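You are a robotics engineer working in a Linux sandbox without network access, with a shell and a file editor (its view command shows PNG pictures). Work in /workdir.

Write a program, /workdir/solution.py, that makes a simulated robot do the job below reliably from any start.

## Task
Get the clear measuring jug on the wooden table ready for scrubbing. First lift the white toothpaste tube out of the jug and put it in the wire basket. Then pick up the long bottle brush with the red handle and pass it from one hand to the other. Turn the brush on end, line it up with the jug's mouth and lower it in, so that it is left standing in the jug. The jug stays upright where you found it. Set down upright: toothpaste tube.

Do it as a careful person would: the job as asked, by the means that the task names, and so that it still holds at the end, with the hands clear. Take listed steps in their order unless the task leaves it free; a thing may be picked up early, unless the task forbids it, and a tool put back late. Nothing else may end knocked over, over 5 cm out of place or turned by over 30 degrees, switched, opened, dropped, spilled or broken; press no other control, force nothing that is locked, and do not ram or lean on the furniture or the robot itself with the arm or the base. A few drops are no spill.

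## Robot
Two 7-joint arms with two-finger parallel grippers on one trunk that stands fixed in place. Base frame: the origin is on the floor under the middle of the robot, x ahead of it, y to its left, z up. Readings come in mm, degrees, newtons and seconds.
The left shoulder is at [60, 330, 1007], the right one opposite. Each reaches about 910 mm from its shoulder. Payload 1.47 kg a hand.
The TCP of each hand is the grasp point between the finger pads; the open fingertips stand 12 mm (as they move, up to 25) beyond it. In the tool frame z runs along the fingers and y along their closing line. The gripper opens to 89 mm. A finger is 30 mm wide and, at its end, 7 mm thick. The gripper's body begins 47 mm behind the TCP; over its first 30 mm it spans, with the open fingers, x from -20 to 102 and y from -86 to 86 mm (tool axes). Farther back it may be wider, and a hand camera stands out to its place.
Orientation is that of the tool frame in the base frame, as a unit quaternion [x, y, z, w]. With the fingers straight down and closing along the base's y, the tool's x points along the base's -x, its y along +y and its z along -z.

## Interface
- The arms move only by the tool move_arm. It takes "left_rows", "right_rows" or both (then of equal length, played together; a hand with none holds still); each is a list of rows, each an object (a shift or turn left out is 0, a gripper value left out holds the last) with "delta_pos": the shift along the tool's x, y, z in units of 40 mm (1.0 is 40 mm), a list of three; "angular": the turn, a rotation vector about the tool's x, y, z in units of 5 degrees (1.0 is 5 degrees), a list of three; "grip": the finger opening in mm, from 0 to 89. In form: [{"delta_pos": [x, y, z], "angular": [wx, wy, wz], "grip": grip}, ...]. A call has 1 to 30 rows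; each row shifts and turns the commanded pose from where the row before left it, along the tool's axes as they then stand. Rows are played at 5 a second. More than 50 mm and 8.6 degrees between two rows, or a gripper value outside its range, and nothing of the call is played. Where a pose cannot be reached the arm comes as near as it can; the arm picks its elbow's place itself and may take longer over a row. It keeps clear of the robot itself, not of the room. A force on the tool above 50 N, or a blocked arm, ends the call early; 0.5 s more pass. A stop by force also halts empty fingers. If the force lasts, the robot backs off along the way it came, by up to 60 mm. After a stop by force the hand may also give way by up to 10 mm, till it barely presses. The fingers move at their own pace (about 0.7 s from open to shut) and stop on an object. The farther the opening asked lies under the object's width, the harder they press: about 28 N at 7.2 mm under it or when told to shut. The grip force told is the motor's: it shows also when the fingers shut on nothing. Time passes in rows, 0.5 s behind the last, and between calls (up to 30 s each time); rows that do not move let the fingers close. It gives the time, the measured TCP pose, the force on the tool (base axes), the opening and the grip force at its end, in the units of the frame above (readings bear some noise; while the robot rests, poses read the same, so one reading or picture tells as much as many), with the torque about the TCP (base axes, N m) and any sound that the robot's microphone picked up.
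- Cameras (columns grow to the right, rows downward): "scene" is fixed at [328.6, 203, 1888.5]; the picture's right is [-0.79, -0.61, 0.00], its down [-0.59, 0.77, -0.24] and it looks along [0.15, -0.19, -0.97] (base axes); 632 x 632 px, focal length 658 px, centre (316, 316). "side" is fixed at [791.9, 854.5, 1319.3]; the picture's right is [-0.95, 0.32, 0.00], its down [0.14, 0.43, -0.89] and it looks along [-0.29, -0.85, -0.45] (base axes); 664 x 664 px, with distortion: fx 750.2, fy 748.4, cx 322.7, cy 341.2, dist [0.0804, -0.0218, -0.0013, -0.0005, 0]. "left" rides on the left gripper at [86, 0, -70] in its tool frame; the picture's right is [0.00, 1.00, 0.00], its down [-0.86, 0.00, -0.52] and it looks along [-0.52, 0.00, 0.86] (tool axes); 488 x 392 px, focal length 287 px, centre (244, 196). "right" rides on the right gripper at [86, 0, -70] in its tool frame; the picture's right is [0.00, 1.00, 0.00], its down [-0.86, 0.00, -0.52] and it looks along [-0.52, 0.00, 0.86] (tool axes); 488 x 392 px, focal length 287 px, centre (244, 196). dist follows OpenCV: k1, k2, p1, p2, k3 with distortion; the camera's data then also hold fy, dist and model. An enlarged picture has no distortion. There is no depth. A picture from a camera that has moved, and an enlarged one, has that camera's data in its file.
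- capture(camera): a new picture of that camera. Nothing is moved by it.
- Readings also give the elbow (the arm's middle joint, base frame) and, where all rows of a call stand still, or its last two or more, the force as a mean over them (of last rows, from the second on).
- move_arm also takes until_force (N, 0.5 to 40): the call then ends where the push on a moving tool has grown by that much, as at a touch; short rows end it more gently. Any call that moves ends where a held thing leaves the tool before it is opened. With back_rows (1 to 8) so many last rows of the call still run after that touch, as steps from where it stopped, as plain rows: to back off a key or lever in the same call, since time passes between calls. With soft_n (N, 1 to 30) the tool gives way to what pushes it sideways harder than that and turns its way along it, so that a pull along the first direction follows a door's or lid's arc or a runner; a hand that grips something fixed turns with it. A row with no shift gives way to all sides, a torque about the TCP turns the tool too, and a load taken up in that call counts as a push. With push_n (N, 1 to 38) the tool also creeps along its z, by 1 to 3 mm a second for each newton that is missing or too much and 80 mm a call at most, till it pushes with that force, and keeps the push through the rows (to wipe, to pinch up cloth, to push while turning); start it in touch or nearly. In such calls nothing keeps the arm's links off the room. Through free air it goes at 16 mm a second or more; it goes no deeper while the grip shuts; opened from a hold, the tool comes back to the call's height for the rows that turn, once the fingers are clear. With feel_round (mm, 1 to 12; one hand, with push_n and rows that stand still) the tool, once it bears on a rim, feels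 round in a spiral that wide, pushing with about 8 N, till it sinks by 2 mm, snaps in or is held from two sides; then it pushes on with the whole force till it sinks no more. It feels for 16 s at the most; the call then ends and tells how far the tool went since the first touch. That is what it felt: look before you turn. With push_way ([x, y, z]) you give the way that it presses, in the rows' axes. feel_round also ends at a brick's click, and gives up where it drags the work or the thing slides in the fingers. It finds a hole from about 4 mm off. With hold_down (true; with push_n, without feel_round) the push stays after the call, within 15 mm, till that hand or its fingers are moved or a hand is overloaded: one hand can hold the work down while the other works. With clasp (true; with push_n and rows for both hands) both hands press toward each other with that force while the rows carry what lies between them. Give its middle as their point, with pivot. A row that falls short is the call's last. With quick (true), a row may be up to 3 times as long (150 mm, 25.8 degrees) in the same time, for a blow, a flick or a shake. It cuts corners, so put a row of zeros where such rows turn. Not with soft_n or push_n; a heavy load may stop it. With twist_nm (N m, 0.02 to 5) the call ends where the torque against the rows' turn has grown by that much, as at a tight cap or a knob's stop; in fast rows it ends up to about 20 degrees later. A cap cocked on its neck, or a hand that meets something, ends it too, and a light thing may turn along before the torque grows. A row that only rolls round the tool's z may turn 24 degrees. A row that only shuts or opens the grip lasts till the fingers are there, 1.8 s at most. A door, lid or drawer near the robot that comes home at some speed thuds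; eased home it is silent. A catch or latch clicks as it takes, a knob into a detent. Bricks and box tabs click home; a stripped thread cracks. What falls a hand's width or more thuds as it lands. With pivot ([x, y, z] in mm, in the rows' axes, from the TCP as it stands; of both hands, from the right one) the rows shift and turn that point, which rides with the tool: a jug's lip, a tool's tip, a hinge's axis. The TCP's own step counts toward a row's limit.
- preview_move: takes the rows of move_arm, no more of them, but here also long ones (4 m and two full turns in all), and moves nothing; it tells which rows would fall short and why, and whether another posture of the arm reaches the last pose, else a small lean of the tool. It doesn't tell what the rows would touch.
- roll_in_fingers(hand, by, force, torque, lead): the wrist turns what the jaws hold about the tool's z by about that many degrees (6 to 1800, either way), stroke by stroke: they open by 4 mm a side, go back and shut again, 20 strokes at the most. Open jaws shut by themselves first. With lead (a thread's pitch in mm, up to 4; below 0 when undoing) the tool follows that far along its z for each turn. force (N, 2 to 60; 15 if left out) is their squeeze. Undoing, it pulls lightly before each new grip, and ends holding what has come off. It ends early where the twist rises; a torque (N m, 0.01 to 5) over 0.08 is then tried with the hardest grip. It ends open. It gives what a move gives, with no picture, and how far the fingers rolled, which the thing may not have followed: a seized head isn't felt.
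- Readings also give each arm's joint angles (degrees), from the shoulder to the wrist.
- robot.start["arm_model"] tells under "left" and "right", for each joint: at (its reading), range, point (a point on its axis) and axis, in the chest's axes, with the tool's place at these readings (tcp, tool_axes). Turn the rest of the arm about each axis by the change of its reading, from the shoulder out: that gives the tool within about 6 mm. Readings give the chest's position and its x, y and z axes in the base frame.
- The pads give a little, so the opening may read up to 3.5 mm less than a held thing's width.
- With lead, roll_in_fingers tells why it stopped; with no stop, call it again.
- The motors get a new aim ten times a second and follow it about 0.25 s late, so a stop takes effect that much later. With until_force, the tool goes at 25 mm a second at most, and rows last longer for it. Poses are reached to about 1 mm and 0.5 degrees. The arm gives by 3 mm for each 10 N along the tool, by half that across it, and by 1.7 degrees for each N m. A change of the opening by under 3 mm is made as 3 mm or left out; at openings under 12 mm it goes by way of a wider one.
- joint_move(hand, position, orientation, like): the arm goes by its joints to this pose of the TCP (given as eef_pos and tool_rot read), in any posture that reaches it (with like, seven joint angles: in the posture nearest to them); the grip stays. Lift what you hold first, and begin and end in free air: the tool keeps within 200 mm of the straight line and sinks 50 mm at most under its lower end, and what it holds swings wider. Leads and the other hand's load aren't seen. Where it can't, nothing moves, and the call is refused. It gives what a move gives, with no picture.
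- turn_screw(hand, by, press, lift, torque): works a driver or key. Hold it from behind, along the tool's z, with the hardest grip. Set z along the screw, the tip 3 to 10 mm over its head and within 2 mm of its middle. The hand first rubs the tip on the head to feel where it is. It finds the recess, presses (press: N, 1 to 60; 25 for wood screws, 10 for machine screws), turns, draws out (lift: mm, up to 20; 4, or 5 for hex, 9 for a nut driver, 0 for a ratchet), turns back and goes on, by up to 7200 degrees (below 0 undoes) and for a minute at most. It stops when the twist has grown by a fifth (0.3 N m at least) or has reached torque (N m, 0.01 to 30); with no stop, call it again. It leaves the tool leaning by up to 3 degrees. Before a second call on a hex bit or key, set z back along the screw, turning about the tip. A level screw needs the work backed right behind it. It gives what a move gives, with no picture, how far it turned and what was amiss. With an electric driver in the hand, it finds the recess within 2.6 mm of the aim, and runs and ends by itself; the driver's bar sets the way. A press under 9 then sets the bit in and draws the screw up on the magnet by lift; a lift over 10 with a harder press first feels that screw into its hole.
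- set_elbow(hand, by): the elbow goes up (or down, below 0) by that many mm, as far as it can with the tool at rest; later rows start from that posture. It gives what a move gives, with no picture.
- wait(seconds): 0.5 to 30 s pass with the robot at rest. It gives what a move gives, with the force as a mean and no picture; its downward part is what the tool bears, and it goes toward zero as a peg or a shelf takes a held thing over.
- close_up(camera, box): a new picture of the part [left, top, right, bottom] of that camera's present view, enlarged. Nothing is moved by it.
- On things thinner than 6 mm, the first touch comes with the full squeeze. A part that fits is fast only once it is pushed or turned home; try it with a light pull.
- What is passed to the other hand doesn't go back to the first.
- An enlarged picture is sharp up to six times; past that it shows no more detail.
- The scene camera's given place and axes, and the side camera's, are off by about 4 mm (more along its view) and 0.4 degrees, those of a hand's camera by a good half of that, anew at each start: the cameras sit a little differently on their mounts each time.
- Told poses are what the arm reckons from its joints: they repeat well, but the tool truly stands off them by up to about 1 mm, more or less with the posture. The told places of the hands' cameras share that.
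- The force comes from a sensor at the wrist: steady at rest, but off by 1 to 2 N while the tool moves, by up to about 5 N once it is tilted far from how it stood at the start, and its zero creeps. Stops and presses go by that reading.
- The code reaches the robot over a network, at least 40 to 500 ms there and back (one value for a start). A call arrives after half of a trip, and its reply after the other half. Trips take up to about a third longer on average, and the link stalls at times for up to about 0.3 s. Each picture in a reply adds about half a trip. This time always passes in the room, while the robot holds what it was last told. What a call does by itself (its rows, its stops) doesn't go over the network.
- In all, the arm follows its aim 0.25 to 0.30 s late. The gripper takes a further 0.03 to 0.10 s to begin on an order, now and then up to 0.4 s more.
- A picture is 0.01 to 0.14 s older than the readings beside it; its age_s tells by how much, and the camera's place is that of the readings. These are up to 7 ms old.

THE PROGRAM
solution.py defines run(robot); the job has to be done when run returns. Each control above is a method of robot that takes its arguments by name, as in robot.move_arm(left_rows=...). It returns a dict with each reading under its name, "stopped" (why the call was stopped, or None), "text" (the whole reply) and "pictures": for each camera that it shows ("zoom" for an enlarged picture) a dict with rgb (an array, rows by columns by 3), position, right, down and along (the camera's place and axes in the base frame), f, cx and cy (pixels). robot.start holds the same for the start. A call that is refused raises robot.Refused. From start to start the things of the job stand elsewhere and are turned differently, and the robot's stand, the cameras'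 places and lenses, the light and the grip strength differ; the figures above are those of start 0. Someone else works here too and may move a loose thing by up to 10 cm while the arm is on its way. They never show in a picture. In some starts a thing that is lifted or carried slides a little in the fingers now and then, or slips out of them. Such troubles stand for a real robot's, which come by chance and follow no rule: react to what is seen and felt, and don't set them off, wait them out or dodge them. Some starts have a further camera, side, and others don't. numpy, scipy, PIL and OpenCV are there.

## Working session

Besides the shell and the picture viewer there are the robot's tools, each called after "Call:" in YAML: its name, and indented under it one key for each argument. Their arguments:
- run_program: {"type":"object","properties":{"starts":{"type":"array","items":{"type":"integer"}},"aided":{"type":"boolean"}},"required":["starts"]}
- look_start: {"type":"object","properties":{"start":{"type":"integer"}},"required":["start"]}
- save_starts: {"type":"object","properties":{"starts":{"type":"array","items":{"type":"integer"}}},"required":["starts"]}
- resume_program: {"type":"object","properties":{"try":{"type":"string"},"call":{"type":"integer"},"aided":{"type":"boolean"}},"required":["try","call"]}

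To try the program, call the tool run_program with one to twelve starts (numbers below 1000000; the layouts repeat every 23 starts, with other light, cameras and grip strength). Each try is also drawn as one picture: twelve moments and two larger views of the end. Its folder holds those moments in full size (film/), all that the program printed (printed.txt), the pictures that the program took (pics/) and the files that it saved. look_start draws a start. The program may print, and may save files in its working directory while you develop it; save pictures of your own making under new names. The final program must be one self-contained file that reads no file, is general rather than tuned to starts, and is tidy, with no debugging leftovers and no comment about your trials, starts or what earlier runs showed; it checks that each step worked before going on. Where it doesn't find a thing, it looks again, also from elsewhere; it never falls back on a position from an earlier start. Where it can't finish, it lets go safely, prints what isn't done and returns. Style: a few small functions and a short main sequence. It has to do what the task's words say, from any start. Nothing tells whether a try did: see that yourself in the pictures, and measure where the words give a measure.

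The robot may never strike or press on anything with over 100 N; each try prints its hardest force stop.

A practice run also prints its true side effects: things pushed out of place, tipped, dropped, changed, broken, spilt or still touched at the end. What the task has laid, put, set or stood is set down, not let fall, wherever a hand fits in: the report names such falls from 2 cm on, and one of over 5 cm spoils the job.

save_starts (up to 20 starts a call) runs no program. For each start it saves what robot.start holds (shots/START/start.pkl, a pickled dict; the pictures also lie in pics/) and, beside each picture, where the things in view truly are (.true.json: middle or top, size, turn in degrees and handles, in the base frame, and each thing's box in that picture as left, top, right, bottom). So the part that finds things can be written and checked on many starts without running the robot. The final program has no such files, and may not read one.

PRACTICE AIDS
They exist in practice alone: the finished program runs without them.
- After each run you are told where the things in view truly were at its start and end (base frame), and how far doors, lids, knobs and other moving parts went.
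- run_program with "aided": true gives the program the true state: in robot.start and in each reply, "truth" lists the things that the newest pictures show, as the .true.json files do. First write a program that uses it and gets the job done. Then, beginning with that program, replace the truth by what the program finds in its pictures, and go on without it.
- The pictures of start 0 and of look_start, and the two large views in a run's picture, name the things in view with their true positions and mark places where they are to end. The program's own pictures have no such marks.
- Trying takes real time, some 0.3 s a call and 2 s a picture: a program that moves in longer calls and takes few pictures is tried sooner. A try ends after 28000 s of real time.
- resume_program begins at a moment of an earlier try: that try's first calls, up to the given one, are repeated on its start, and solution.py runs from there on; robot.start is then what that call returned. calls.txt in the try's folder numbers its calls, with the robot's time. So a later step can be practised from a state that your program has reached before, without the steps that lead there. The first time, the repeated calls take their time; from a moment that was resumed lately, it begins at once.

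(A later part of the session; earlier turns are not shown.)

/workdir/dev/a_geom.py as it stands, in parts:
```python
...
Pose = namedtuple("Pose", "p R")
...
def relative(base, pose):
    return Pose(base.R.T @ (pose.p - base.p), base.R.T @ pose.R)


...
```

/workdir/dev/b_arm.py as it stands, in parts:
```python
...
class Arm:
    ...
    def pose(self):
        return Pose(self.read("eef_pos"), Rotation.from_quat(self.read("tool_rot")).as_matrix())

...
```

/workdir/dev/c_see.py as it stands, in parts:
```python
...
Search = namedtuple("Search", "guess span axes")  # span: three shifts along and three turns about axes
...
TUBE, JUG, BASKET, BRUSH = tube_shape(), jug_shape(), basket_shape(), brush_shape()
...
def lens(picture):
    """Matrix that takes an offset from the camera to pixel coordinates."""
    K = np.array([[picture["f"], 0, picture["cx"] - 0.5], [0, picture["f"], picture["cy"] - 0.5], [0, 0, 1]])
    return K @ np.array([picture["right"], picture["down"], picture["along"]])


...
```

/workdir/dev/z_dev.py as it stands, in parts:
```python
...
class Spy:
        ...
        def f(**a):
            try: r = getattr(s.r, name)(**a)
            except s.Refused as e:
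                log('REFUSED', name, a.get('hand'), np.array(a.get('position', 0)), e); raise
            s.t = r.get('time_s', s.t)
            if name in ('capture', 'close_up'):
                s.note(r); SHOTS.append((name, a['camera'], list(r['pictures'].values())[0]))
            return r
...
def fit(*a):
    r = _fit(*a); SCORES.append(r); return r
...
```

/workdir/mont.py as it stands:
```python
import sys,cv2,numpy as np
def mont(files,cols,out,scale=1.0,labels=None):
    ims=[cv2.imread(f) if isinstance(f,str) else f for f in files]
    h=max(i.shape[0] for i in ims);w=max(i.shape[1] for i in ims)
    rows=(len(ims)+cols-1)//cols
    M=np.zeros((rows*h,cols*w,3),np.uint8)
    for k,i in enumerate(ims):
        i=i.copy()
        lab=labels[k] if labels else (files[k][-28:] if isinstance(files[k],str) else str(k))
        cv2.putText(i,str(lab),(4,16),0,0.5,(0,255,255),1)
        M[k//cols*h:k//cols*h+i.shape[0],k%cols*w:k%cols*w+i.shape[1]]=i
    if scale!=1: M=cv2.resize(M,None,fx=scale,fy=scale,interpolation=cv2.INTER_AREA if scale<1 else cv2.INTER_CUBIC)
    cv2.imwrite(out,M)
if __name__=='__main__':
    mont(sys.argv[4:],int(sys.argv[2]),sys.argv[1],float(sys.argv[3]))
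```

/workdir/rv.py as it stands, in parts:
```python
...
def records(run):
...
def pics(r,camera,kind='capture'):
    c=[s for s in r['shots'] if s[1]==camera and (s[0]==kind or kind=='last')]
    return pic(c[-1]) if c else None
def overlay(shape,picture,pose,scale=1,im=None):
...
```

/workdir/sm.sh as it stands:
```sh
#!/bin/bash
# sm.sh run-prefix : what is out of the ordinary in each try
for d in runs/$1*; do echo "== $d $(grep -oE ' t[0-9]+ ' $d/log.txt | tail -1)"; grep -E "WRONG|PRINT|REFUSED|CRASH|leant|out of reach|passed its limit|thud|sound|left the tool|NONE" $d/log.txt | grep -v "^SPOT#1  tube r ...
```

```bash
cd /workdir; ./sm.sh 020; grep -hE "SPOT|CHOSE" runs/020_start{2,13,7}/log.txt | sed -E "s/  +/ /g; s/\[ /[/g" | cut -c1-120; grep -hE "^(join|move) R" runs/020_start13/log.txt | tail -16 | sed -E "s/ F \[[^]]*\]//; s/  +/ /g" | cut -c1-120
```

```text
== runs/020_start0  t125 
PRINT Done.
== runs/020_start13  t173 
SPOT#8 asket left t48 0.62/0.63 ok p [508 -132 750] tilt 0 (true 0) err [-27 32 0] 1deg WRONG
SPOT#9 tube left t53 0.83/0.83 ok p [514 -121 932] tilt 4 (true 2) err [6 6 -13] 4deg WRONG
SPOT#10 asket left t53 0.65/0.60 ok p [504 -132 750] tilt 0 (true 0) err [-31 32 0] 1deg WRONG
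join R t70 [492 -106 1045] y33 p36 op 71.7 0.0 q [39 -23 -5 152 37 -4 -30] out170 stopped (right hand): the arm was blocked; the commanded pose is now the measure ['the right forearm leant o
SPOT#11 tube left+right t78 0.35/0.41/0.47 NONE p [553 -41 779] tilt 27 (true 0) err [20 53 16] 26deg
PRINT Done.
== runs/020_start2  t147 
SPOT#7 asket left t42 0.67/0.69 ok p [527 -178 750] tilt 0 (true 0) err [-9 44 0] 3deg WRONG
SPOT#9 asket left t48 0.72/0.70 ok p [525 -171 750] tilt 0 (true 0) err [-11 51 0] 0deg WRONG
PRINT Done.
== runs/020_start7  t143 
SPOT#8 asket left t44 0.67/0.60 ok p [581 -145 750] tilt 0 (true 0) err [8 -31 0] 0deg WRONG
SPOT#10 asket left t49 0.69/0.67 ok p [579 -150 750] tilt 0 (true 0) err [6 -36 0] 1deg WRONG
PRINT Done.
SPOT#0 asket right t6 1.00/1.00 ok p [537 -223 750] tilt 0 (true 0) err [1 -1 0] 0deg
SPOT#1 tube right t6 0.53/0.62 ok p [730 112 754] tilt 0 (true 0) err [0 -7 0] 2deg
SPOT#2 tube left+right t15 0.73/0.72/0.82 ok p [730 118 754] tilt 0 (true 0) err [0 -1 0] 0deg
CHOSE cost 25 room 2 [730. 118. 904.] z [81.9 0.5 -57.4] x [57.4 0.3 81.9] 0.4s
SPOT#3 tube right t24 0.84/0.85 ok p [730 117 754] tilt 0 (true 0) err [0 -2 0] 1deg
SPOT#4 tube right t27 0.69/0.70 ok p [730 119 754] tilt 0 (true 0) err [0 0 0] 1deg
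SPOT#5 tube left t36 0.76/0.80 ok p [731 120 937] tilt 1 (true 0) err [-2 0 -5] 2deg
CHOSE cost 5 room 35 [570. -218. 907.] z [78.6 17.3 -59.3] x [57.9 12.7 80.5] 0.2s
SPOT#6 tube left t42 0.81/0.83 ok p [564 -219 941] tilt 2 (true 2) err [-2 0 -5] 2deg
SPOT#7 asket left t42 0.67/0.69 ok p [527 -178 750] tilt 0 (true 0) err [-9 44 0] 3deg WRONG
CHOSE cost 5 room 32 [557. -172. 908.] z [78.7 25. -56.4] x [53.7 17. 82.6] 0.2s
SPOT#8 tube left t48 0.85/0.86 ok p [558 -172 942] tilt 0 (true 1) err [-1 0 -4] 1deg
SPOT#9 asket left t48 0.72/0.70 ok p [525 -171 750] tilt 0 (true 0) err [-11 51 0] 0deg WRONG
SPOT#10 tube left+right t64 0.71/0.68/0.77 ok p [556 -174 754] tilt 0 (true 0) err [0 -1 0] 1deg
SPOT#11 jug left t74 0.52/0.52/0.55 ok p [728 118 750] tilt 0 (true 0) err [-2 -1 0] 0deg
SPOT#12 brush left t74 0.88/0.95 ok p [494 46 762] tilt 94 (true 100) err [-2 1 -1] 5deg
CHOSE cost 2 room 83 [507. 129. 778.] z [1.2 7.8 -99.7] x [15.3 98.5 7.8] 0.4s
SPOT#13 brush left t83 0.78/0.78 ok p [494 42 762] tilt 94 (true 100) err [-2 -3 -1] 5deg
SPOT#14 brush left t86 0.71/0.71 ok p [495 43 762] tilt 94 (true 100) err [-1 -2 -1] 5deg
SPOT#15 brush right t100 0.76/0.76 ok p [588 89 1019] tilt 90 (true 95) err [-1 1 -2] 6deg
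SPOT#16 jug left t124 0.58/0.68 ok p [728 122 750] tilt 0 (true 0) err [-2 3 0] 0deg
SPOT#17 brush left t124 0.73/0.70 ok p [730 119 1207] tilt 3 (true 6) err [-1 -1 -5] 5deg
SPOT#18 jug left t126 0.59/0.71 ok p [727 122 750] tilt 0 (true 0) err [-3 3 0] 0deg
SPOT#19 brush left t126 0.75/0.76 ok p [728 123 1209] tilt 0 (true 5) err [-1 0 0] 5deg
SPOT#20 brush left+right t147 0.73/0.78 ok p [734 125 1025] tilt 0 (true 5) err [3 0 -4] 5deg
SPOT#0 asket right t6 1.00/1.00 ok p [538 -158 750] tilt 0 (true 0) err [3 6 0] 1deg
SPOT#1 tube right t6 0.47/0.40 NONE p [641 -191 754] tilt 0 (true 0) err [-89 -376 0] 55deg
SPOT#2 tube scene t6 0.69/0.82 ok p [729 189 754] tilt 0 (true 0) err [-1 4 0] 0deg
SPOT#3 tube left+right t18 0.72/0.71/0.80 ok p [731 192 754] tilt 0 (true 0) err [1 7 0] 1deg
CHOSE cost 25 room 2 [731. 192. 904.] z [81.9 1.9 -57.4] x [57.3 1.3 81.9] 0.4s
SPOT#4 tube right t29 0.82/0.83 ok p [732 188 754] tilt 0 (true 0) err [2 3 0] 2deg
SPOT#5 tube right t32 0.68/0.68 ok p [732 190 754] tilt 0 (true 0) err [2 5 0] 1deg
SPOT#6 tube left t41 0.79/0.78 ok p [735 190 938] tilt 1 (true 2) err [3 3 -4] 1deg
CHOSE cost 2 room 25 [545. -147. 908.] z [76.1 28.8 -58.2] x [54.4 20.6 81.3] 0.2s
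SPOT#7 tube left t48 0.82/0.83 ok p [546 -146 942] tilt 1 (true 2) err [3 4 -4] 1deg
SPOT#8 asket left t48 0.62/0.63 ok p [508 -132 750] tilt 0 (true 0) err [-27 32 0] 1deg WRONG
CHOSE cost 2 room 27 [514. -121. 908.] z [74.2 34.1 -57.6] x [52.4 24.1 81.7] 0.2s
SPOT#9 tube left t53 0.83/0.83 ok p [514 -121 932] tilt 4 (true 2) err [6 6 -13] 4deg WRONG
SPOT#10 asket left t53 0.65/0.60 ok p [504 -132 750] tilt 0 (true 0) err [-31 32 0] 1deg WRONG
SPOT#11 tube left+right t78 0.35/0.41/0.47 NONE p [553 -41 779] tilt 27 (true 0) err [20 53 16] 26deg
SPOT#12 tube left+right t88 0.67/0.68/0.71 ok p [516 -123 754] tilt 0 (true 0) err [2 4 0] 0deg
SPOT#13 jug left t99 0.53/0.53/0.59 ok p [730 188 750] tilt 0 (true 0) err [0 3 0] 0deg
SPOT#14 brush left t99 0.78/0.81 ok p [707 333 762] tilt 94 (true 100) err [3 4 -1] 5deg
CHOSE cost 2 room 57 [623. 330. 778.] z [-7.8 -0.3 -99.7] x [99.6 3.9 -7.8] 0.2s
SPOT#15 brush left t108 0.74/0.74 ok p [703 332 762] tilt 94 (true 100) err [-1 3 -1] 5deg
SPOT#16 brush left t111 0.65/0.66 ok p [699 331 762] tilt 94 (true 100) err [-5 2 -1] 5deg
SPOT#17 brush right t127 0.81/0.81 ok p [592 82 1023] tilt 88 (true 95) err [1 3 2] 7deg
SPOT#18 jug left t150 0.60/0.72 ok p [732 193 750] tilt 0 (true 0) err [2 8 0] 0deg
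SPOT#19 brush left t150 0.76/0.75 ok p [732 188 1203] tilt 1 (true 5) err [2 2 -4] 5deg
SPOT#20 brush left+right t173 0.74/0.81 ok p [736 197 1028] tilt 0 (true 5) err [1 9 -1] 5deg
SPOT#0 asket right t7 0.95/0.93 ok p [572 -112 750] tilt 0 (true 0) err [-1 2 0] 1deg
SPOT#1 tube right t7 0.50/0.54 NONE p [557 84 754] tilt 0 (true 0) err [-173 -46 0] 55deg
SPOT#2 tube scene t7 0.81/0.87 ok p [715 140 754] tilt 0 (true 0) err [-15 10 0] 1deg
SPOT#3 tube left+right t17 0.76/0.66/0.86 ok p [732 128 754] tilt 0 (true 0) err [2 -2 0] 2deg
CHOSE cost 25 room 2 [732. 128. 904.] z [81.8 3.3 -57.4] x [57.3 2.3 81.9] 0.3s
SPOT#4 tube right t27 0.85/0.84 ok p [729 130 754] tilt 0 (true 0) err [-1 0 0] 0deg
SPOT#5 tube right t29 0.68/0.69 ok p [729 132 754] tilt 0 (true 0) err [-1 2 0] 0deg
SPOT#6 tube left t38 0.70/0.74 ok p [732 133 944] tilt 1 (true 1) err [5 1 2] 1deg
CHOSE cost 0 room 19 [581. -99. 902.] z [76. 33.7 -55.6] x [50.8 22.5 83.1] 0.2s
SPOT#7 tube left t44 0.85/0.88 ok p [588 -96 946] tilt 2 (true 1) err [2 2 5] 2deg
SPOT#8 asket left t44 0.67/0.60 ok p [581 -145 750] tilt 0 (true 0) err [8 -31 0] 0deg WRONG
CHOSE cost 5 room 26 [608. -130. 898.] z [76. 27.7 -58.8] x [55.2 20.2 80.9] 0.2s
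SPOT#9 tube left t49 0.92/0.93 ok p [609 -129 941] tilt 2 (true 2) err [3 4 4] 2deg
SPOT#10 asket left t49 0.69/0.67 ok p [579 -150 750] tilt 0 (true 0) err [6 -36 0] 1deg WRONG
SPOT#11 tube left+right t65 0.76/0.74/0.81 ok p [609 -138 754] tilt 0 (true 0) err [2 -4 0] 3deg
SPOT#12 jug left t75 0.48/0.48/0.53 ok p [733 130 750] tilt 0 (true 0) err [3 0 0] 0deg
SPOT#13 brush left t75 0.76/0.88 ok p [591 334 762] tilt 94 (true 100) err [2 0 -1] 5deg
CHOSE cost 2 room 84 [577. 251. 778.] z [-1.2 -7.7 -99.7] x [15.7 98.5 -7.8] 0.2s
SPOT#14 brush left t83 0.73/0.73 ok p [588 335 762] tilt 94 (true 100) err [-1 1 -1] 5deg
SPOT#15 brush left t86 0.55/0.55 ok p [588 330 762] tilt 94 (true 100) err [-1 -4 -1] 5deg
SPOT#16 brush right t102 0.84/0.84 ok p [592 76 1021] tilt 92 (true 96) err [2 -4 1] 4deg
SPOT#17 jug left t123 0.48/0.57 ok p [735 129 750] tilt 0 (true 0) err [5 -1 0] 0deg
SPOT#18 brush left t123 0.69/0.73 ok p [734 131 1205] tilt 0 (true 4) err [2 1 5] 4deg
SPOT#19 brush left+right t143 0.78/0.80 ok p [733 130 1027] tilt 1 (true 4) err [2 1 -2] 5deg
join R t75 [ 617 44 1100] y34 p45 op 71.7 0.1 q [ 37 9 -3 105 2 22 -1] out68 
join R t85 [ 527 -138 1101] y23 p45 op 71.7 0.1 q [ 4 -24 17 138 19 20 -14] out124 
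join R t95 [ 470 -160 1120] y20 p30 op 71.7 0.0 q [ 6 -41 23 154 45 7 -31] out125 
move R t121 [ 470 -160 1120] y20 p30 op 54.7 0.0 q [ 6 -41 23 154 45 7 -31] out125 
join R t127 [ 505 13 1042] y35 p11 op 54.7 0.1 q [ 28 8 13 147 8 -54 88] out65 
move R t129 [ 555 44 1033] y36 p11 op 54.7 0.1 q [ 32 17 7 135 4 -51 88] out44 
move R t131 [ 593 71 1024] y36 p11 op 54.7 0.0 q [ 32 24 7 125 5 -48 86] out24 
move R t132 [ 594 71 1024] y36 p11 op 17.3 28.2 q [ 32 25 7 125 5 -48 86] out24 
join R t140 [ 680 -1 1223] y28 p-0 op 17.3 27.5 q [ 24 16 5 109 2 -34 87] out72 
join R t143 [ 680 0 1223] y28 p0 op 17.3 28.1 q [ 30 15 -4 109 -2 -34 3] out68 
move R t146 [ 730 186 1215] y37 p15 op 17.3 27.4 q [39 42 -2 58 1 5 0] out-25 
move R t160 [ 730 186 1097] y37 p15 op 17.3 27.5 q [ 39 46 -2 71 1 -12 0] out-32 
move R t165 [ 730 185 1037] y37 p15 op 17.3 27.8 q [ 39 51 -1 73 1 -19 0] out-40 stopped in row 18 (right hand): the for
move R t167 [ 730 185 1037] y37 p15 op 62.6 0.0 q [ 38 51 0 73 0 -19 0] out-37 
move R t169 [ 675 145 1056] y38 p15 op 62.6 0.0 q [ 38 35 0 97 0 -27 0] out-10 
join R t172 [ 582 77 1100] y38 p15 op 62.6 0.1 q [ 38 12 0 124 -1 -31 0] out54 
```

Call:
run_program:
  starts: [1,4,5,6,8,9,11,12]
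  aided: true

```text
start 1: the program ran to its end; ended at 131 s after 87 calls; force stops 0; side effects: none; picture: runs/021_start1/film.png
truly, at the start (base frame, mm): toothpaste tube middle [680.0, -5.0, 836.0], turned -90.0 degrees; basket top [566.0, -420.0, 755.0], turned 103.0 degrees; bottle brush middle [609.0, 288.0, 782.0], turned -175.0 degrees; measuring jug middle [680.0, -20.0, 822.0], turned -90.0 degrees
truly, at the end (base frame, mm): toothpaste tube middle [612.0, -409.0, 837.0], turned -97.0 degrees; basket top [566.0, -420.0, 755.0], turned 103.0 degrees; bottle brush middle [675.0, 2.0, 915.0], turned -64.0 degrees; measuring jug middle [680.0, -20.0, 822.0], turned -90.0 degrees; yellow bottle lid middle [944.0, 190.0, 907.0], turned to -0.0 degrees (shut 0.0, open 150.0); wire basket middle [566.0, -420.0, 825.0], turned 103.0 degrees
truly, parts that move: navy bottle lid turns from 0 (shut) to 150 (open) degrees: -0 at the start, -0 to -0 on the way, -0 at the end; navy bottle lid turns from 0 (shut) to 150 (open) degrees: -0 at the start, -0 to -0 on the way, -0 at the end; cream bottle lid turns from 0 (shut) to 150 (open) degrees: -0 at the start, -0 to -0 on the way, -0 at the end; yellow bottle lid turns from 0 (shut) to 150 (open) degrees: -0 at the start, -0 to -0 on the way, -0 at the end; navy bottle lid turns from 0 (shut) to 150 (open) degrees: -0 at the start, -0 to -0 on the way, -0 at the end
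Done.

start 4: the program ran to its end; ended at 160 s after 117 calls; force stops 0; side effects: toothpaste tube tipped; picture: runs/021_start4/film.png
truly, at the start (base frame, mm): toothpaste tube middle [780.0, 93.0, 836.0], turned -90.0 degrees; basket top [593.0, -296.0, 755.0], turned -160.0 degrees; bottle brush middle [557.0, 207.0, 782.0], turned 100.0 degrees; measuring jug middle [780.0, 78.0, 822.0], turned -90.0 degrees; wire basket middle [593.0, -296.0, 825.0], turned -160.0 degrees
truly, at the end (base frame, mm): toothpaste tube middle [539.0, -324.0, 766.0], turned -16.0 degrees; basket top [593.0, -296.0, 755.0], turned -160.0 degrees; bottle brush middle [557.0, 207.0, 782.0], turned 100.0 degrees; measuring jug middle [780.0, 78.0, 822.0], turned -90.0 degrees; wire basket middle [593.0, -296.0, 825.0], turned -160.0 degrees
truly, parts that move: navy bottle lid turns from 0 (shut) to 150 (open) degrees: -0 at the start, -0 to -0 on the way, -0 at the end; navy bottle lid turns from 0 (shut) to 150 (open) degrees: -0 at the start, -0 to -0 on the way, -0 at the end; cream bottle lid turns from 0 (shut) to 150 (open) degrees: -0 at the start, -0 to -0 on the way, -0 at the end; yellow bottle lid turns from 0 (shut) to 150 (open) degrees: -0 at the start, -0 to -0 on the way, -0 at the end
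move_tube: the toothpaste tube slipped out of the right hand
move_tube: the right hand has no way to get there
move_tube: the right hand has no way to get there
move_tube: the right hand has no way to get there
move_tube: the right hand has no way to get there
move_tube: the right hand has no way to get there
Not done: the tube is not standing in the basket, and the brush is not in the jug.

start 5: the program ran to its end; ended at 132 s after 88 calls; force stops 0; side effects: none; picture: runs/021_start5/film.png
truly, at the start (base frame, mm): toothpaste tube middle [780.0, 96.0, 836.0], turned -90.0 degrees; basket top [595.0, -286.0, 755.0], turned 64.0 degrees; bottle brush middle [608.0, 226.0, 782.0], turned 174.0 degrees; measuring jug middle [780.0, 81.0, 822.0], turned -90.0 degrees; wire basket middle [595.0, -286.0, 825.0], turned 64.0 degrees
truly, at the end (base frame, mm): toothpaste tube middle [606.0, -275.0, 837.0], turned -114.0 degrees; basket top [595.0, -286.0, 755.0], turned 64.0 degrees; bottle brush middle [776.0, 100.0, 915.0], turned -63.0 degrees; measuring jug middle [780.0, 81.0, 822.0], turned -90.0 degrees; wire basket middle [595.0, -286.0, 825.0], turned 64.0 degrees; yellow bottle lid middle [1044.0, 291.0, 907.0], turned to -0.0 degrees (shut 0.0, open 150.0)
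truly, parts that move: navy bottle lid turns from 0 (shut) to 150 (open) degrees: -0 at the start, -0 to -0 on the way, -0 at the end; navy bottle lid turns from 0 (shut) to 150 (open) degrees: -0 at the start, -0 to -0 on the way, -0 at the end; cream bottle lid turns from 0 (shut) to 150 (open) degrees: -0 at the start, -0 to -0 on the way, -0 at the end; yellow bottle lid turns from 0 (shut) to 150 (open) degrees: -0 at the start, -0 to -0 on the way, -0 at the end; navy bottle lid turns from 0 (shut) to 150 (open) degrees: -0 at the start, -0 to -0 on the way, -0 at the end
Done.

start 6: the program ran to its end; ended at 164 s after 106 calls; force stops 0; side effects: toothpaste tube was let fall 3 cm into its place; picture: runs/021_start6/film.png
truly, at the start (base frame, mm): toothpaste tube middle [730.0, 108.0, 836.0], turned -90.0 degrees; basket top [582.0, -380.0, 755.0], turned 9.0 degrees; bottle brush middle [513.0, 145.0, 782.0], turned 122.0 degrees; measuring jug middle [730.0, 93.0, 822.0], turned -90.0 degrees; wire basket middle [582.0, -380.0, 825.0], turned 9.0 degrees
truly, at the end (base frame, mm): toothpaste tube middle [608.0, -293.0, 837.0], turned -87.0 degrees; basket top [582.0, -375.0, 755.0], turned 10.0 degrees; bottle brush middle [727.0, 116.0, 915.0], turned -60.0 degrees; measuring jug middle [730.0, 93.0, 822.0], turned -90.0 degrees; yellow bottle lid middle [994.0, 303.0, 907.0], turned to -0.0 degrees (shut 0.0, open 150.0)
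truly, parts that move: navy bottle lid turns from 0 (shut) to 150 (open) degrees: -0 at the start, -0 to -0 on the way, -0 at the end; navy bottle lid turns from 0 (shut) to 150 (open) degrees: -0 at the start, -0 to -0 on the way, -0 at the end; cream bottle lid turns from 0 (shut) to 150 (open) degrees: -0 at the start, -0 to -0 on the way, -0 at the end; yellow bottle lid turns from 0 (shut) to 150 (open) degrees: -0 at the start, -0 to -0 on the way, -0 at the end; navy bottle lid turns from 0 (shut) to 150 (open) degrees: -0 at the start, -0 to -0 on the way, -0 at the end
Done.

start 8: the program ran to its end; ended at 128 s after 87 calls; force stops 0; side effects: none; picture: runs/021_start8/film.png
truly, at the start (base frame, mm): toothpaste tube middle [730.0, 2.0, 836.0], turned -90.0 degrees; basket top [506.0, -266.0, 755.0], turned 94.0 degrees; bottle brush middle [475.0, 255.0, 782.0], turned -100.0 degrees; measuring jug middle [730.0, -13.0, 822.0], turned -90.0 degrees; wire basket middle [506.0, -266.0, 825.0], turned 94.0 degrees
truly, at the end (base frame, mm): toothpaste tube middle [486.0, -254.0, 837.0], turned -76.0 degrees; basket top [506.0, -266.0, 755.0], turned 94.0 degrees; bottle brush middle [723.0, 8.0, 915.0], turned -66.0 degrees; measuring jug middle [730.0, -13.0, 822.0], turned -90.0 degrees; wire basket middle [506.0, -266.0, 825.0], turned 94.0 degrees; yellow bottle lid middle [994.0, 197.0, 907.0], turned to -0.0 degrees (shut 0.0, open 150.0)
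truly, parts that move: navy bottle lid turns from 0 (shut) to 150 (open) degrees: -0 at the start, -0 to -0 on the way, -0 at the end; navy bottle lid turns from 0 (shut) to 150 (open) degrees: -0 at the start, -0 to -0 on the way, -0 at the end; cream bottle lid turns from 0 (shut) to 150 (open) degrees: -0 at the start, -0 to -0 on the way, -0 at the end; yellow bottle lid turns from 0 (shut) to 150 (open) degrees: -0 at the start, -0 to -0 on the way, -0 at the end; navy bottle lid turns from 0 (shut) to 150 (open) degrees: -0 at the start, -0 to -0 on the way, -0 at the end
Done.

start 9: the program ran to its end; ended at 145 s after 107 calls; force stops 0; side effects: none; picture: runs/021_start9/film.png
truly, at the start (base frame, mm): toothpaste tube middle [780.0, 71.0, 836.0], turned -90.0 degrees; basket top [620.0, -336.0, 755.0], turned -107.0 degrees; bottle brush middle [620.0, 190.0, 782.0], turned 89.0 degrees; measuring jug middle [780.0, 56.0, 822.0], turned -90.0 degrees; wire basket middle [620.0, -336.0, 825.0], turned -107.0 degrees
truly, at the end (base frame, mm): toothpaste tube middle [636.0, -278.0, 837.0], turned -82.0 degrees; basket top [620.0, -336.0, 755.0], turned -107.0 degrees; bottle brush middle [782.0, 75.0, 915.0], turned -63.0 degrees; measuring jug middle [780.0, 56.0, 822.0], turned -90.0 degrees; wire basket middle [620.0, -336.0, 825.0], turned -107.0 degrees; yellow bottle lid middle [1044.0, 266.0, 907.0], turned to -0.0 degrees (shut 0.0, open 150.0)
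truly, parts that move: navy bottle lid turns from 0 (shut) to 150 (open) degrees: -0 at the start, -0 to -0 on the way, -0 at the end; navy bottle lid turns from 0 (shut) to 150 (open) degrees: -0 at the start, -0 to -0 on the way, -0 at the end; cream bottle lid turns from 0 (shut) to 150 (open) degrees: -0 at the start, -0 to -0 on the way, -0 at the end; yellow bottle lid turns from 0 (shut) to 150 (open) degrees: -0 at the start, -0 to -0 on the way, -0 at the end; navy bottle lid turns from 0 (shut) to 150 (open) degrees: -0 at the start, -0 to -0 on the way, -0 at the end
Done.

start 11: the program ran to its end; ended at 296 s after 221 calls; force stops 0; side effects: none; picture: runs/021_start11/film.png
truly, at the start (base frame, mm): toothpaste tube middle [730.0, 9.0, 836.0], turned -90.0 degrees; basket top [583.0, -437.0, 755.0], turned 157.0 degrees; bottle brush middle [524.0, 228.0, 782.0], turned 48.0 degrees; measuring jug middle [730.0, -6.0, 822.0], turned -90.0 degrees
truly, at the end (base frame, mm): toothpaste tube middle [629.0, -278.0, 832.0], turned -85.0 degrees; basket top [583.0, -437.0, 755.0], turned 157.0 degrees; bottle brush middle [722.0, 18.0, 915.0], turned -46.0 degrees; measuring jug middle [730.0, -6.0, 822.0], turned -90.0 degrees; yellow bottle lid middle [994.0, 204.0, 907.0], turned to -0.0 degrees (shut 0.0, open 150.0)
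truly, parts that move: navy bottle lid turns from 0 (shut) to 150 (open) degrees: -0 at the start, -0 to -0 on the way, -0 at the end; navy bottle lid turns from 0 (shut) to 150 (open) degrees: -0 at the start, -0 to -0 on the way, -0 at the end; cream bottle lid turns from 0 (shut) to 150 (open) degrees: -0 at the start, -0 to -0 on the way, -0 at the end; yellow bottle lid turns from 0 (shut) to 150 (open) degrees: -0 at the start, -0 to -0 on the way, -0 at the end; navy bottle lid turns from 0 (shut) to 150 (open) degrees: -0 at the start, -0 to -0 on the way, -0 at the end
move_tube: the tube could not be lined up over the basket
move_tube: the tube could not be lined up over the basket
Done.

start 12: the program ran to its end; ended at 250 s after 137 calls; force stops 0; side effects: none; picture: runs/021_start12/film.png
truly, at the start (base frame, mm): toothpaste tube middle [730.0, 93.0, 836.0], turned -90.0 degrees; basket top [572.0, -363.0, 755.0], turned -38.0 degrees; bottle brush middle [575.0, 143.0, 782.0], turned -88.0 degrees; measuring jug middle [730.0, 78.0, 822.0], turned -90.0 degrees
truly, at the end (base frame, mm): toothpaste tube middle [575.0, -355.0, 837.0], turned -94.0 degrees; basket top [572.0, -363.0, 755.0], turned -38.0 degrees; bottle brush middle [730.0, 96.0, 915.0], turned -59.0 degrees; measuring jug middle [730.0, 78.0, 822.0], turned -90.0 degrees; yellow bottle lid middle [994.0, 289.0, 907.0], turned to -0.0 degrees (shut 0.0, open 150.0)
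truly, parts that move: navy bottle lid turns from 0 (shut) to 150 (open) degrees: -0 at the start, -0 to -0 on the way, -0 at the end; navy bottle lid turns from 0 (shut) to 150 (open) degrees: -0 at the start, -0 to -0 on the way, -0 at the end; cream bottle lid turns from 0 (shut) to 150 (open) degrees: -0 at the start, -0 to -0 on the way, -0 at the end; yellow bottle lid turns from 0 (shut) to 150 (open) degrees: -0 at the start, -0 to -0 on the way, -0 at the end; navy bottle lid turns from 0 (shut) to 150 (open) degrees: -0 at the start, -0 to -0 on the way, -0 at the end
move_tube: stopped in row 7 (right hand): the arm was blocked; the commanded pose is now the measured one
Done.
```

```bash
cd /workdir
./sm.sh 021 170 | grep -v "tube right t[0-9] \|no way to get"; grep -B6 -A3 "was blocked" runs/020_start13/log.txt | sed -E "s/ F \[[^]]*\]//; s/  +/ /g" | cut -c1-260;  grep -B7 -A3 "was blocked" runs/021_start12/log.txt | sed -E "s/ F \[[^]]*\]//; s/  +/ /g" | cut -c1-260 | head -12
```

```text
== runs/021_start1  t128 
PRINT Done.
== runs/021_start11  t293 
SPOT#8 tube left t43 0.63/0.68 ok p [620 -416 930] tilt 0 (true 1) err [1 1 -13] 0deg WRONG
SPOT#9 asket left t43 0.44/0.47 ok p [579 -398 750] tilt 0 (true 0) err [-4 39 0] 11deg WRONG
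SPOT#11 asket left t46 0.46/0.46 ok p [573 -374 750] tilt 0 (true 0) err [-10 63 0] 22deg WRONG
SPOT#13 asket left t50 0.47/0.46 ok p [519 -392 750] tilt 0 (true 0) err [-64 45 0] 84deg WRONG
PRINT move_tube: the tube could not be lined up over the basket
SPOT#20 asket left t106 0.44/0.44 ok p [649 -351 750] tilt 0 (true 0) err [66 86 0] 45deg WRONG
SPOT#22 asket left t117 0.52/0.53 ok p [653 -304 750] tilt 0 (true 0) err [70 133 0] 42deg WRONG
SPOT#24 asket left t122 0.54/0.55 ok p [625 -296 750] tilt 0 (true 0) err [42 141 0] 36deg WRONG
SPOT#26 asket left t126 0.60/0.55 ok p [614 -266 750] tilt 0 (true 0) err [31 171 0] 31deg WRONG
PRINT move_tube: the tube could not be lined up over the basket
SPOT#33 asket left t180 0.48/0.45 ok p [602 -420 750] tilt 0 (true 0) err [19 17 0] 12deg WRONG
SPOT#35 asket left t184 0.44/0.43 ok p [563 -296 750] tilt 0 (true 0) err [-20 141 0] 30deg WRONG
SPOT#37 asket left t193 0.54/0.51 ok p [602 -284 750] tilt 0 (true 0) err [19 153 0] 34deg WRONG
SPOT#39 asket left t197 0.56/0.48 ok p [606 -280 750] tilt 0 (true 0) err [23 157 0] 38deg WRONG
SPOT#44 brush left t231 0.40/0.41 NONE p [475 76 762] tilt 94 (true 99) err [-2 9 -2] 5deg
PRINT Done.
== runs/021_start12  t246 
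SPOT#5 tube left t40 0.67/0.68 ok p [728 92 941] tilt 18 (true 0) err [23 1 -3] 18deg WRONG
REFUSED joint_move right [559. -369.1 1086.2] it found no way there; nothing moved
move R t62 [559 -337 999] y-1 p27 op 55.6 21.9 q [49 -22 -54 140 -146 11 130] out225 stopped in row 7 (right hand): the arm was blocked; the commanded pose is now th ['th
PRINT move_tube: stopped in row 7 (right hand): the arm was blocked; the commanded pose is now the measured one
move L t64 [433 -10 1133] y-70 p-5 op 88.8 0.3 q [34 -21 -6 146 125 55 -139] out0 ['the right forearm leant on something, up to 11 N']
join L t68 [431 469 1200] y-20 p50 op 88.8 0.0 q [-32 -34 -4 122 32 70 -61] out0 ['the right forearm leant on something, up to 8 N']
join R t72 [729 94 1092] y0 p35 op 55.6 21.6 q [40 37 -3 66 -49 40 66] out-18 ['the right forearm leant on something, up to 8 N']
PRINT Done.
== runs/021_start4  t160 
SPOT#7 asket left t36 0.61/0.59 ok p [561 -264 750] tilt 0 (true 0) err [-32 32 0] 2deg WRONG
SPOT#9 asket left t40 0.61/0.62 ok p [544 -224 750] tilt 0 (true 0) err [-49 72 0] 1deg WRONG
SPOT#11 asket left t44 0.61/0.58 ok p [541 -211 750] tilt 0 (true 0) err [-52 85 0] 1deg WRONG
move R t47 [574 -214 948] y12 p37 op 49.1 0.0 q [40 0 -27 151 1 -25 0] out125 stopped in row 7 (right hand): the held thing left the tool; the commanded pose 
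PRINT move_tube: the toothpaste tube slipped out of the right hand
PRINT Not done: the tube is not standing in the basket, and the brush is not in the jug.
== runs/021_start5  t130 
PRINT Done.
== runs/021_start6  t160 
REFUSED joint_move right [604.2 -373.9 1093.5] it found no way there; nothing moved
SPOT#9 asket left t54 0.48/0.54 ok p [572 -331 750] tilt 0 (true 0) err [-10 49 0] 5deg WRONG
SPOT#11 asket left t59 0.55/0.56 ok p [569 -294 750] tilt 0 (true 0) err [-13 86 0] 1deg WRONG
SPOT#13 asket left t64 0.54/0.56 ok p [567 -282 750] tilt 0 (true 0) err [-15 98 0] 0deg WRONG
PRINT Done.
== runs/021_start8  t125 
PRINT Done.
== runs/021_start9  t142 
REFUSED joint_move right [606.9 -319.6 1090.6] it found no way there; nothing moved
SPOT#7 asket left t40 0.51/0.45 ok p [656 -348 750] tilt 0 (true 0) err [36 -12 0] 42deg WRONG
SPOT#9 asket left t46 0.54/0.50 ok p [663 -309 750] tilt 0 (true 0) err [43 27 0] 61deg WRONG
SPOT#11 asket left t50 0.58/0.57 ok p [633 -290 750] tilt 0 (true 0) err [13 46 0] 2deg WRONG
SPOT#13 asket left t55 0.57/0.53 ok p [626 -284 750] tilt 0 (true 0) err [6 52 0] 10deg WRONG
PRINT Done.
move R t58 [ 514 -122 952] y25 p35 op 55.8 16.2 q [ 73 -6 -45 157 12 -28 -12] out135 
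wait R t59 [ 514 -122 952] y25 p35 op 55.8 16.3 q [ 73 -6 -45 157 12 -28 -12] out135 
move R t63 [ 515 -121 906] y25 p35 op 55.8 16.9 q [ 69 9 -48 157 -10 -39 12] out71 stopped in row 14 (right hand): the force on the tool changed by as much as was 
wait R t64 [ 515 -122 906] y25 p35 op 55.8 16.7 q [ 69 9 -48 157 -10 -39 12] out72 
move R t65 [ 515 -122 906] y25 p35 op 71.7 0.0 q [ 69 9 -48 157 -10 -39 12] out72 
move R t68 [ 514 -122 1001] y25 p35 op 71.7 0.0 q [ 57 -14 -22 153 39 -19 -35] out153 
join R t70 [ 492 -106 1045] y33 p36 op 71.7 0.0 q [ 39 -23 -5 152 37 -4 -30] out170 stopped (right hand): the arm was blocked; the commanded pose is now the measure ['the right forearm leant on something, up to 53 N']
join L t73 [ 430 470 1200] y-20 p50 op 88.7 0.0 q [-38 -34 0 122 35 72 -64] out0 
join R t75 [ 617 44 1100] y34 p45 op 71.7 0.1 q [ 37 9 -3 105 2 22 -1] out68 
join L t78 [ 601 373 1140] y-70 p-5 op 88.7 0.0 q [ -35 17 2 104 87 103 -121] out0 
SPOT#6 tube left t50 0.68/0.73 ok p [ 594 -370 921] tilt 10 (true 11) err [ 7 1 -8] 0deg
SPOT#7 asket left t50 0.59/0.56 ok p [ 556 -348 750] tilt 0 (true 0) err [-16 15 0] 1deg
CHOSE cost 2 room 14 [ 559. -336. 921.] z [ 88.7 -1.1 -46.3] x [46.3 -0.6 88.7] 0.2s
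join R t55 [ 559 -336 1108] y-1 p27 op 55.6 21.7 q [ -20 -20 4 133 -108 -15 103] out116 
join L t57 [ 457 -75 1140] y-70 p-5 op 88.8 0.1 q [ 37 -11 -2 135 133 51 -143] out0 
SPOT#8 tube left t57 0.62/0.65 ok p [ 565 -336 944] tilt 1 (true 1) err [ 4 1 -6] 1deg
SPOT#9 asket left t57 0.58/0.62 ok p [ 554 -347 750] tilt 0 (true 0) err [-18 16 0] 1deg
move R t62 [ 559 -337 999] y-1 p27 op 55.6 21.9 q [ 49 -22 -54 140 -146 11 130] out225 stopped in row 7 (right hand): the arm was blocked; the commanded pose is now th ['the right forearm leant on something, up to 13 N']
PRINT move_tube: stopped in row 7 (right hand): the arm was blocked; the commanded pose is now the measured one
move L t64 [ 433 -10 1133] y-70 p-5 op 88.8 0.3 q [ 34 -21 -6 146 125 55 -139] out0 ['the right forearm leant on something, up to 11 N']
join L t68 [ 431 469 1200] y-20 p50 op 88.8 0.0 q [-32 -34 -4 122 32 70 -61] out0 ['the right forearm leant on something, up to 8 N']
join R t72 [ 729 94 1092] y0 p35 op 55.6 21.6 q [ 40 37 -3 66 -49 40 66] out-18 ['the right forearm leant on something, up to 8 N']
```

```bash
cd /workdir; cat > t10.py <<'E'
from rv import *
recs=[]
for run,ids in (('021_start11',(9,13)),('021_start4',(7,11)),('020_start2',(7,)),('020_start7',(8,)),('021_start9',(7,)),('021_start6',(9,)),('020_start13',(8,))):
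    R=records('runs/'+run); recs+=[R[i] for i in ids]
ims=[];labs=[]
for r in recs:
    p=pics(r,'left');im=overlay(BASKET,p,r['true'],1.3)
    s=fit(BASKET,[p],Search(r['true'],(8,8,0,0,0,3),I))[1]
    ims.append(im);labs.append('%s false %.2f true %.2f'%(r['id'],r['score'],s))
mont(ims,3,'v/a.png',0.9,labs)
E
OMP_NUM_THREADS=1 python3 t10.py
```

```text
(no output)
```

View /workdir/v/a.png

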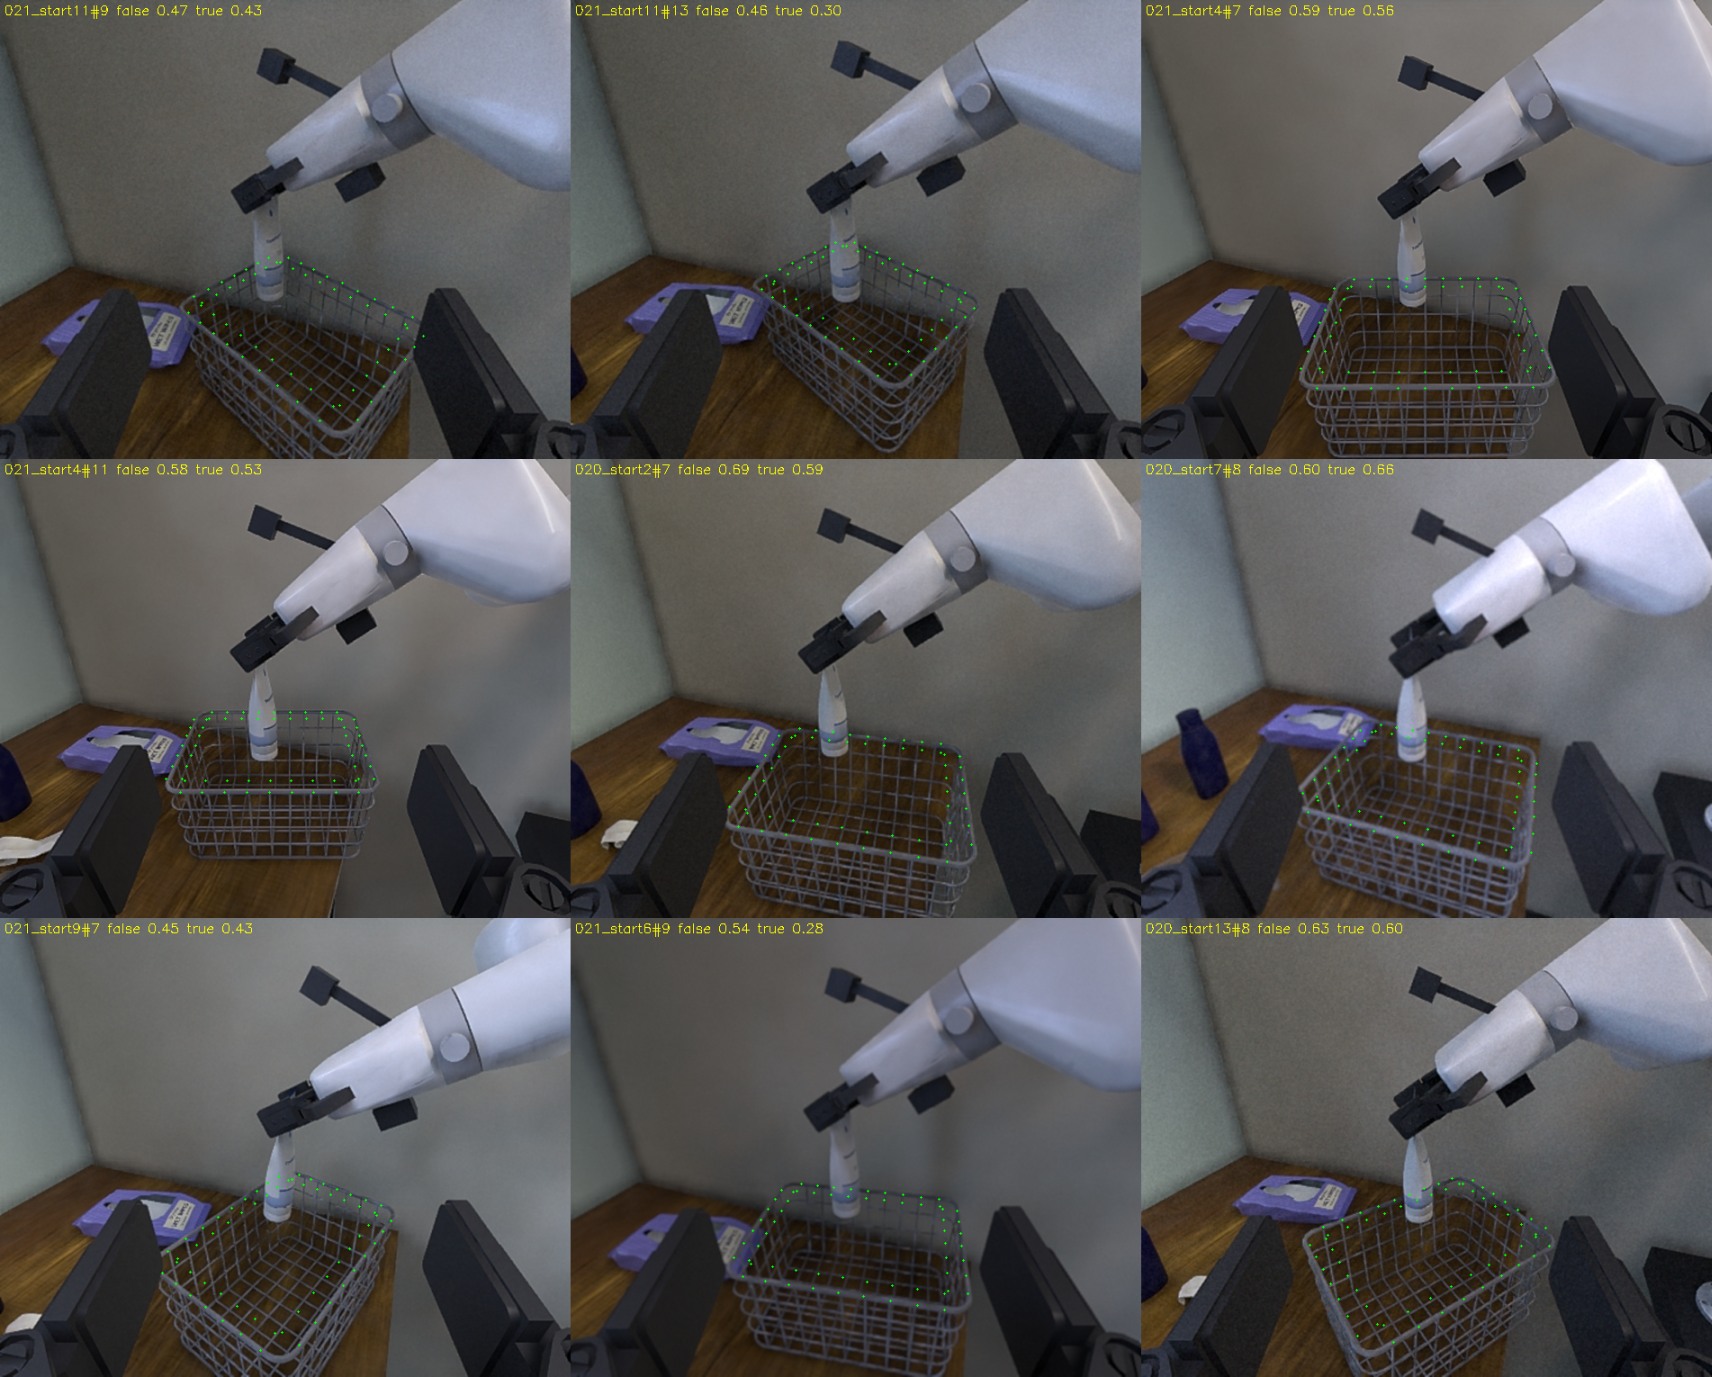

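```bash
cd /workdir; cat > t10.py <<'E'
from rv import *
def rect(p,pose,f,U,V):
    uu,vv=np.meshgrid(U,V);P=np.stack(f(uu,vv),-1)@pose.R.T+pose.p
    q=(P-p['position'])@lens(p).T
    im=cv2.remap(p['rgb'][:,:,::-1].copy(),(q[...,0]/q[...,2]).astype('f'),(q[...,1]/q[...,2]).astype('f'),cv2.INTER_CUBIC)
    im=cv2.convertScaleAbs(im,alpha=1.6)
    for i,u in enumerate(U):
        if abs(u%20)<1e-6: im[:6 if u%100 else 14,i]=(0,255,255)
    for i,v in enumerate(V):
        if abs(v%20)<1e-6: im[i,:6 if v%100 else 14]=(0,255,255)
    return im
R=records('runs/021_start4');r=R[0];p=pics(r,'right','last');b=fit(BASKET,[p],Search(r['true'],(8,8,0,0,0,3),I))[0]
X=np.arange(-180,180,0.5);Y=np.arange(-140,140,0.5);Z=np.arange(200,-80,-0.5)
ims=[rect(p,b,lambda u,v:(u,v,0*u+z),X,Y) for z in (3,147)]
for run,i in (('021_start4',11),('020_start7',8)):
    r=records('runs/'+run)[i];p=pics(r,'left');b=r['true'];s=np.sign(relative(b,Pose(p['position'],I)).p[1])
    ims.append(rect(p,b,lambda u,v:(u,s*(97+10*v/147),v),X,Z))
mont(ims,2,'v/a.png',1,['floor','rim','wall','wall'])
E
OMP_NUM_THREADS=1 python3 t10.py
```

```text
(no output)
```

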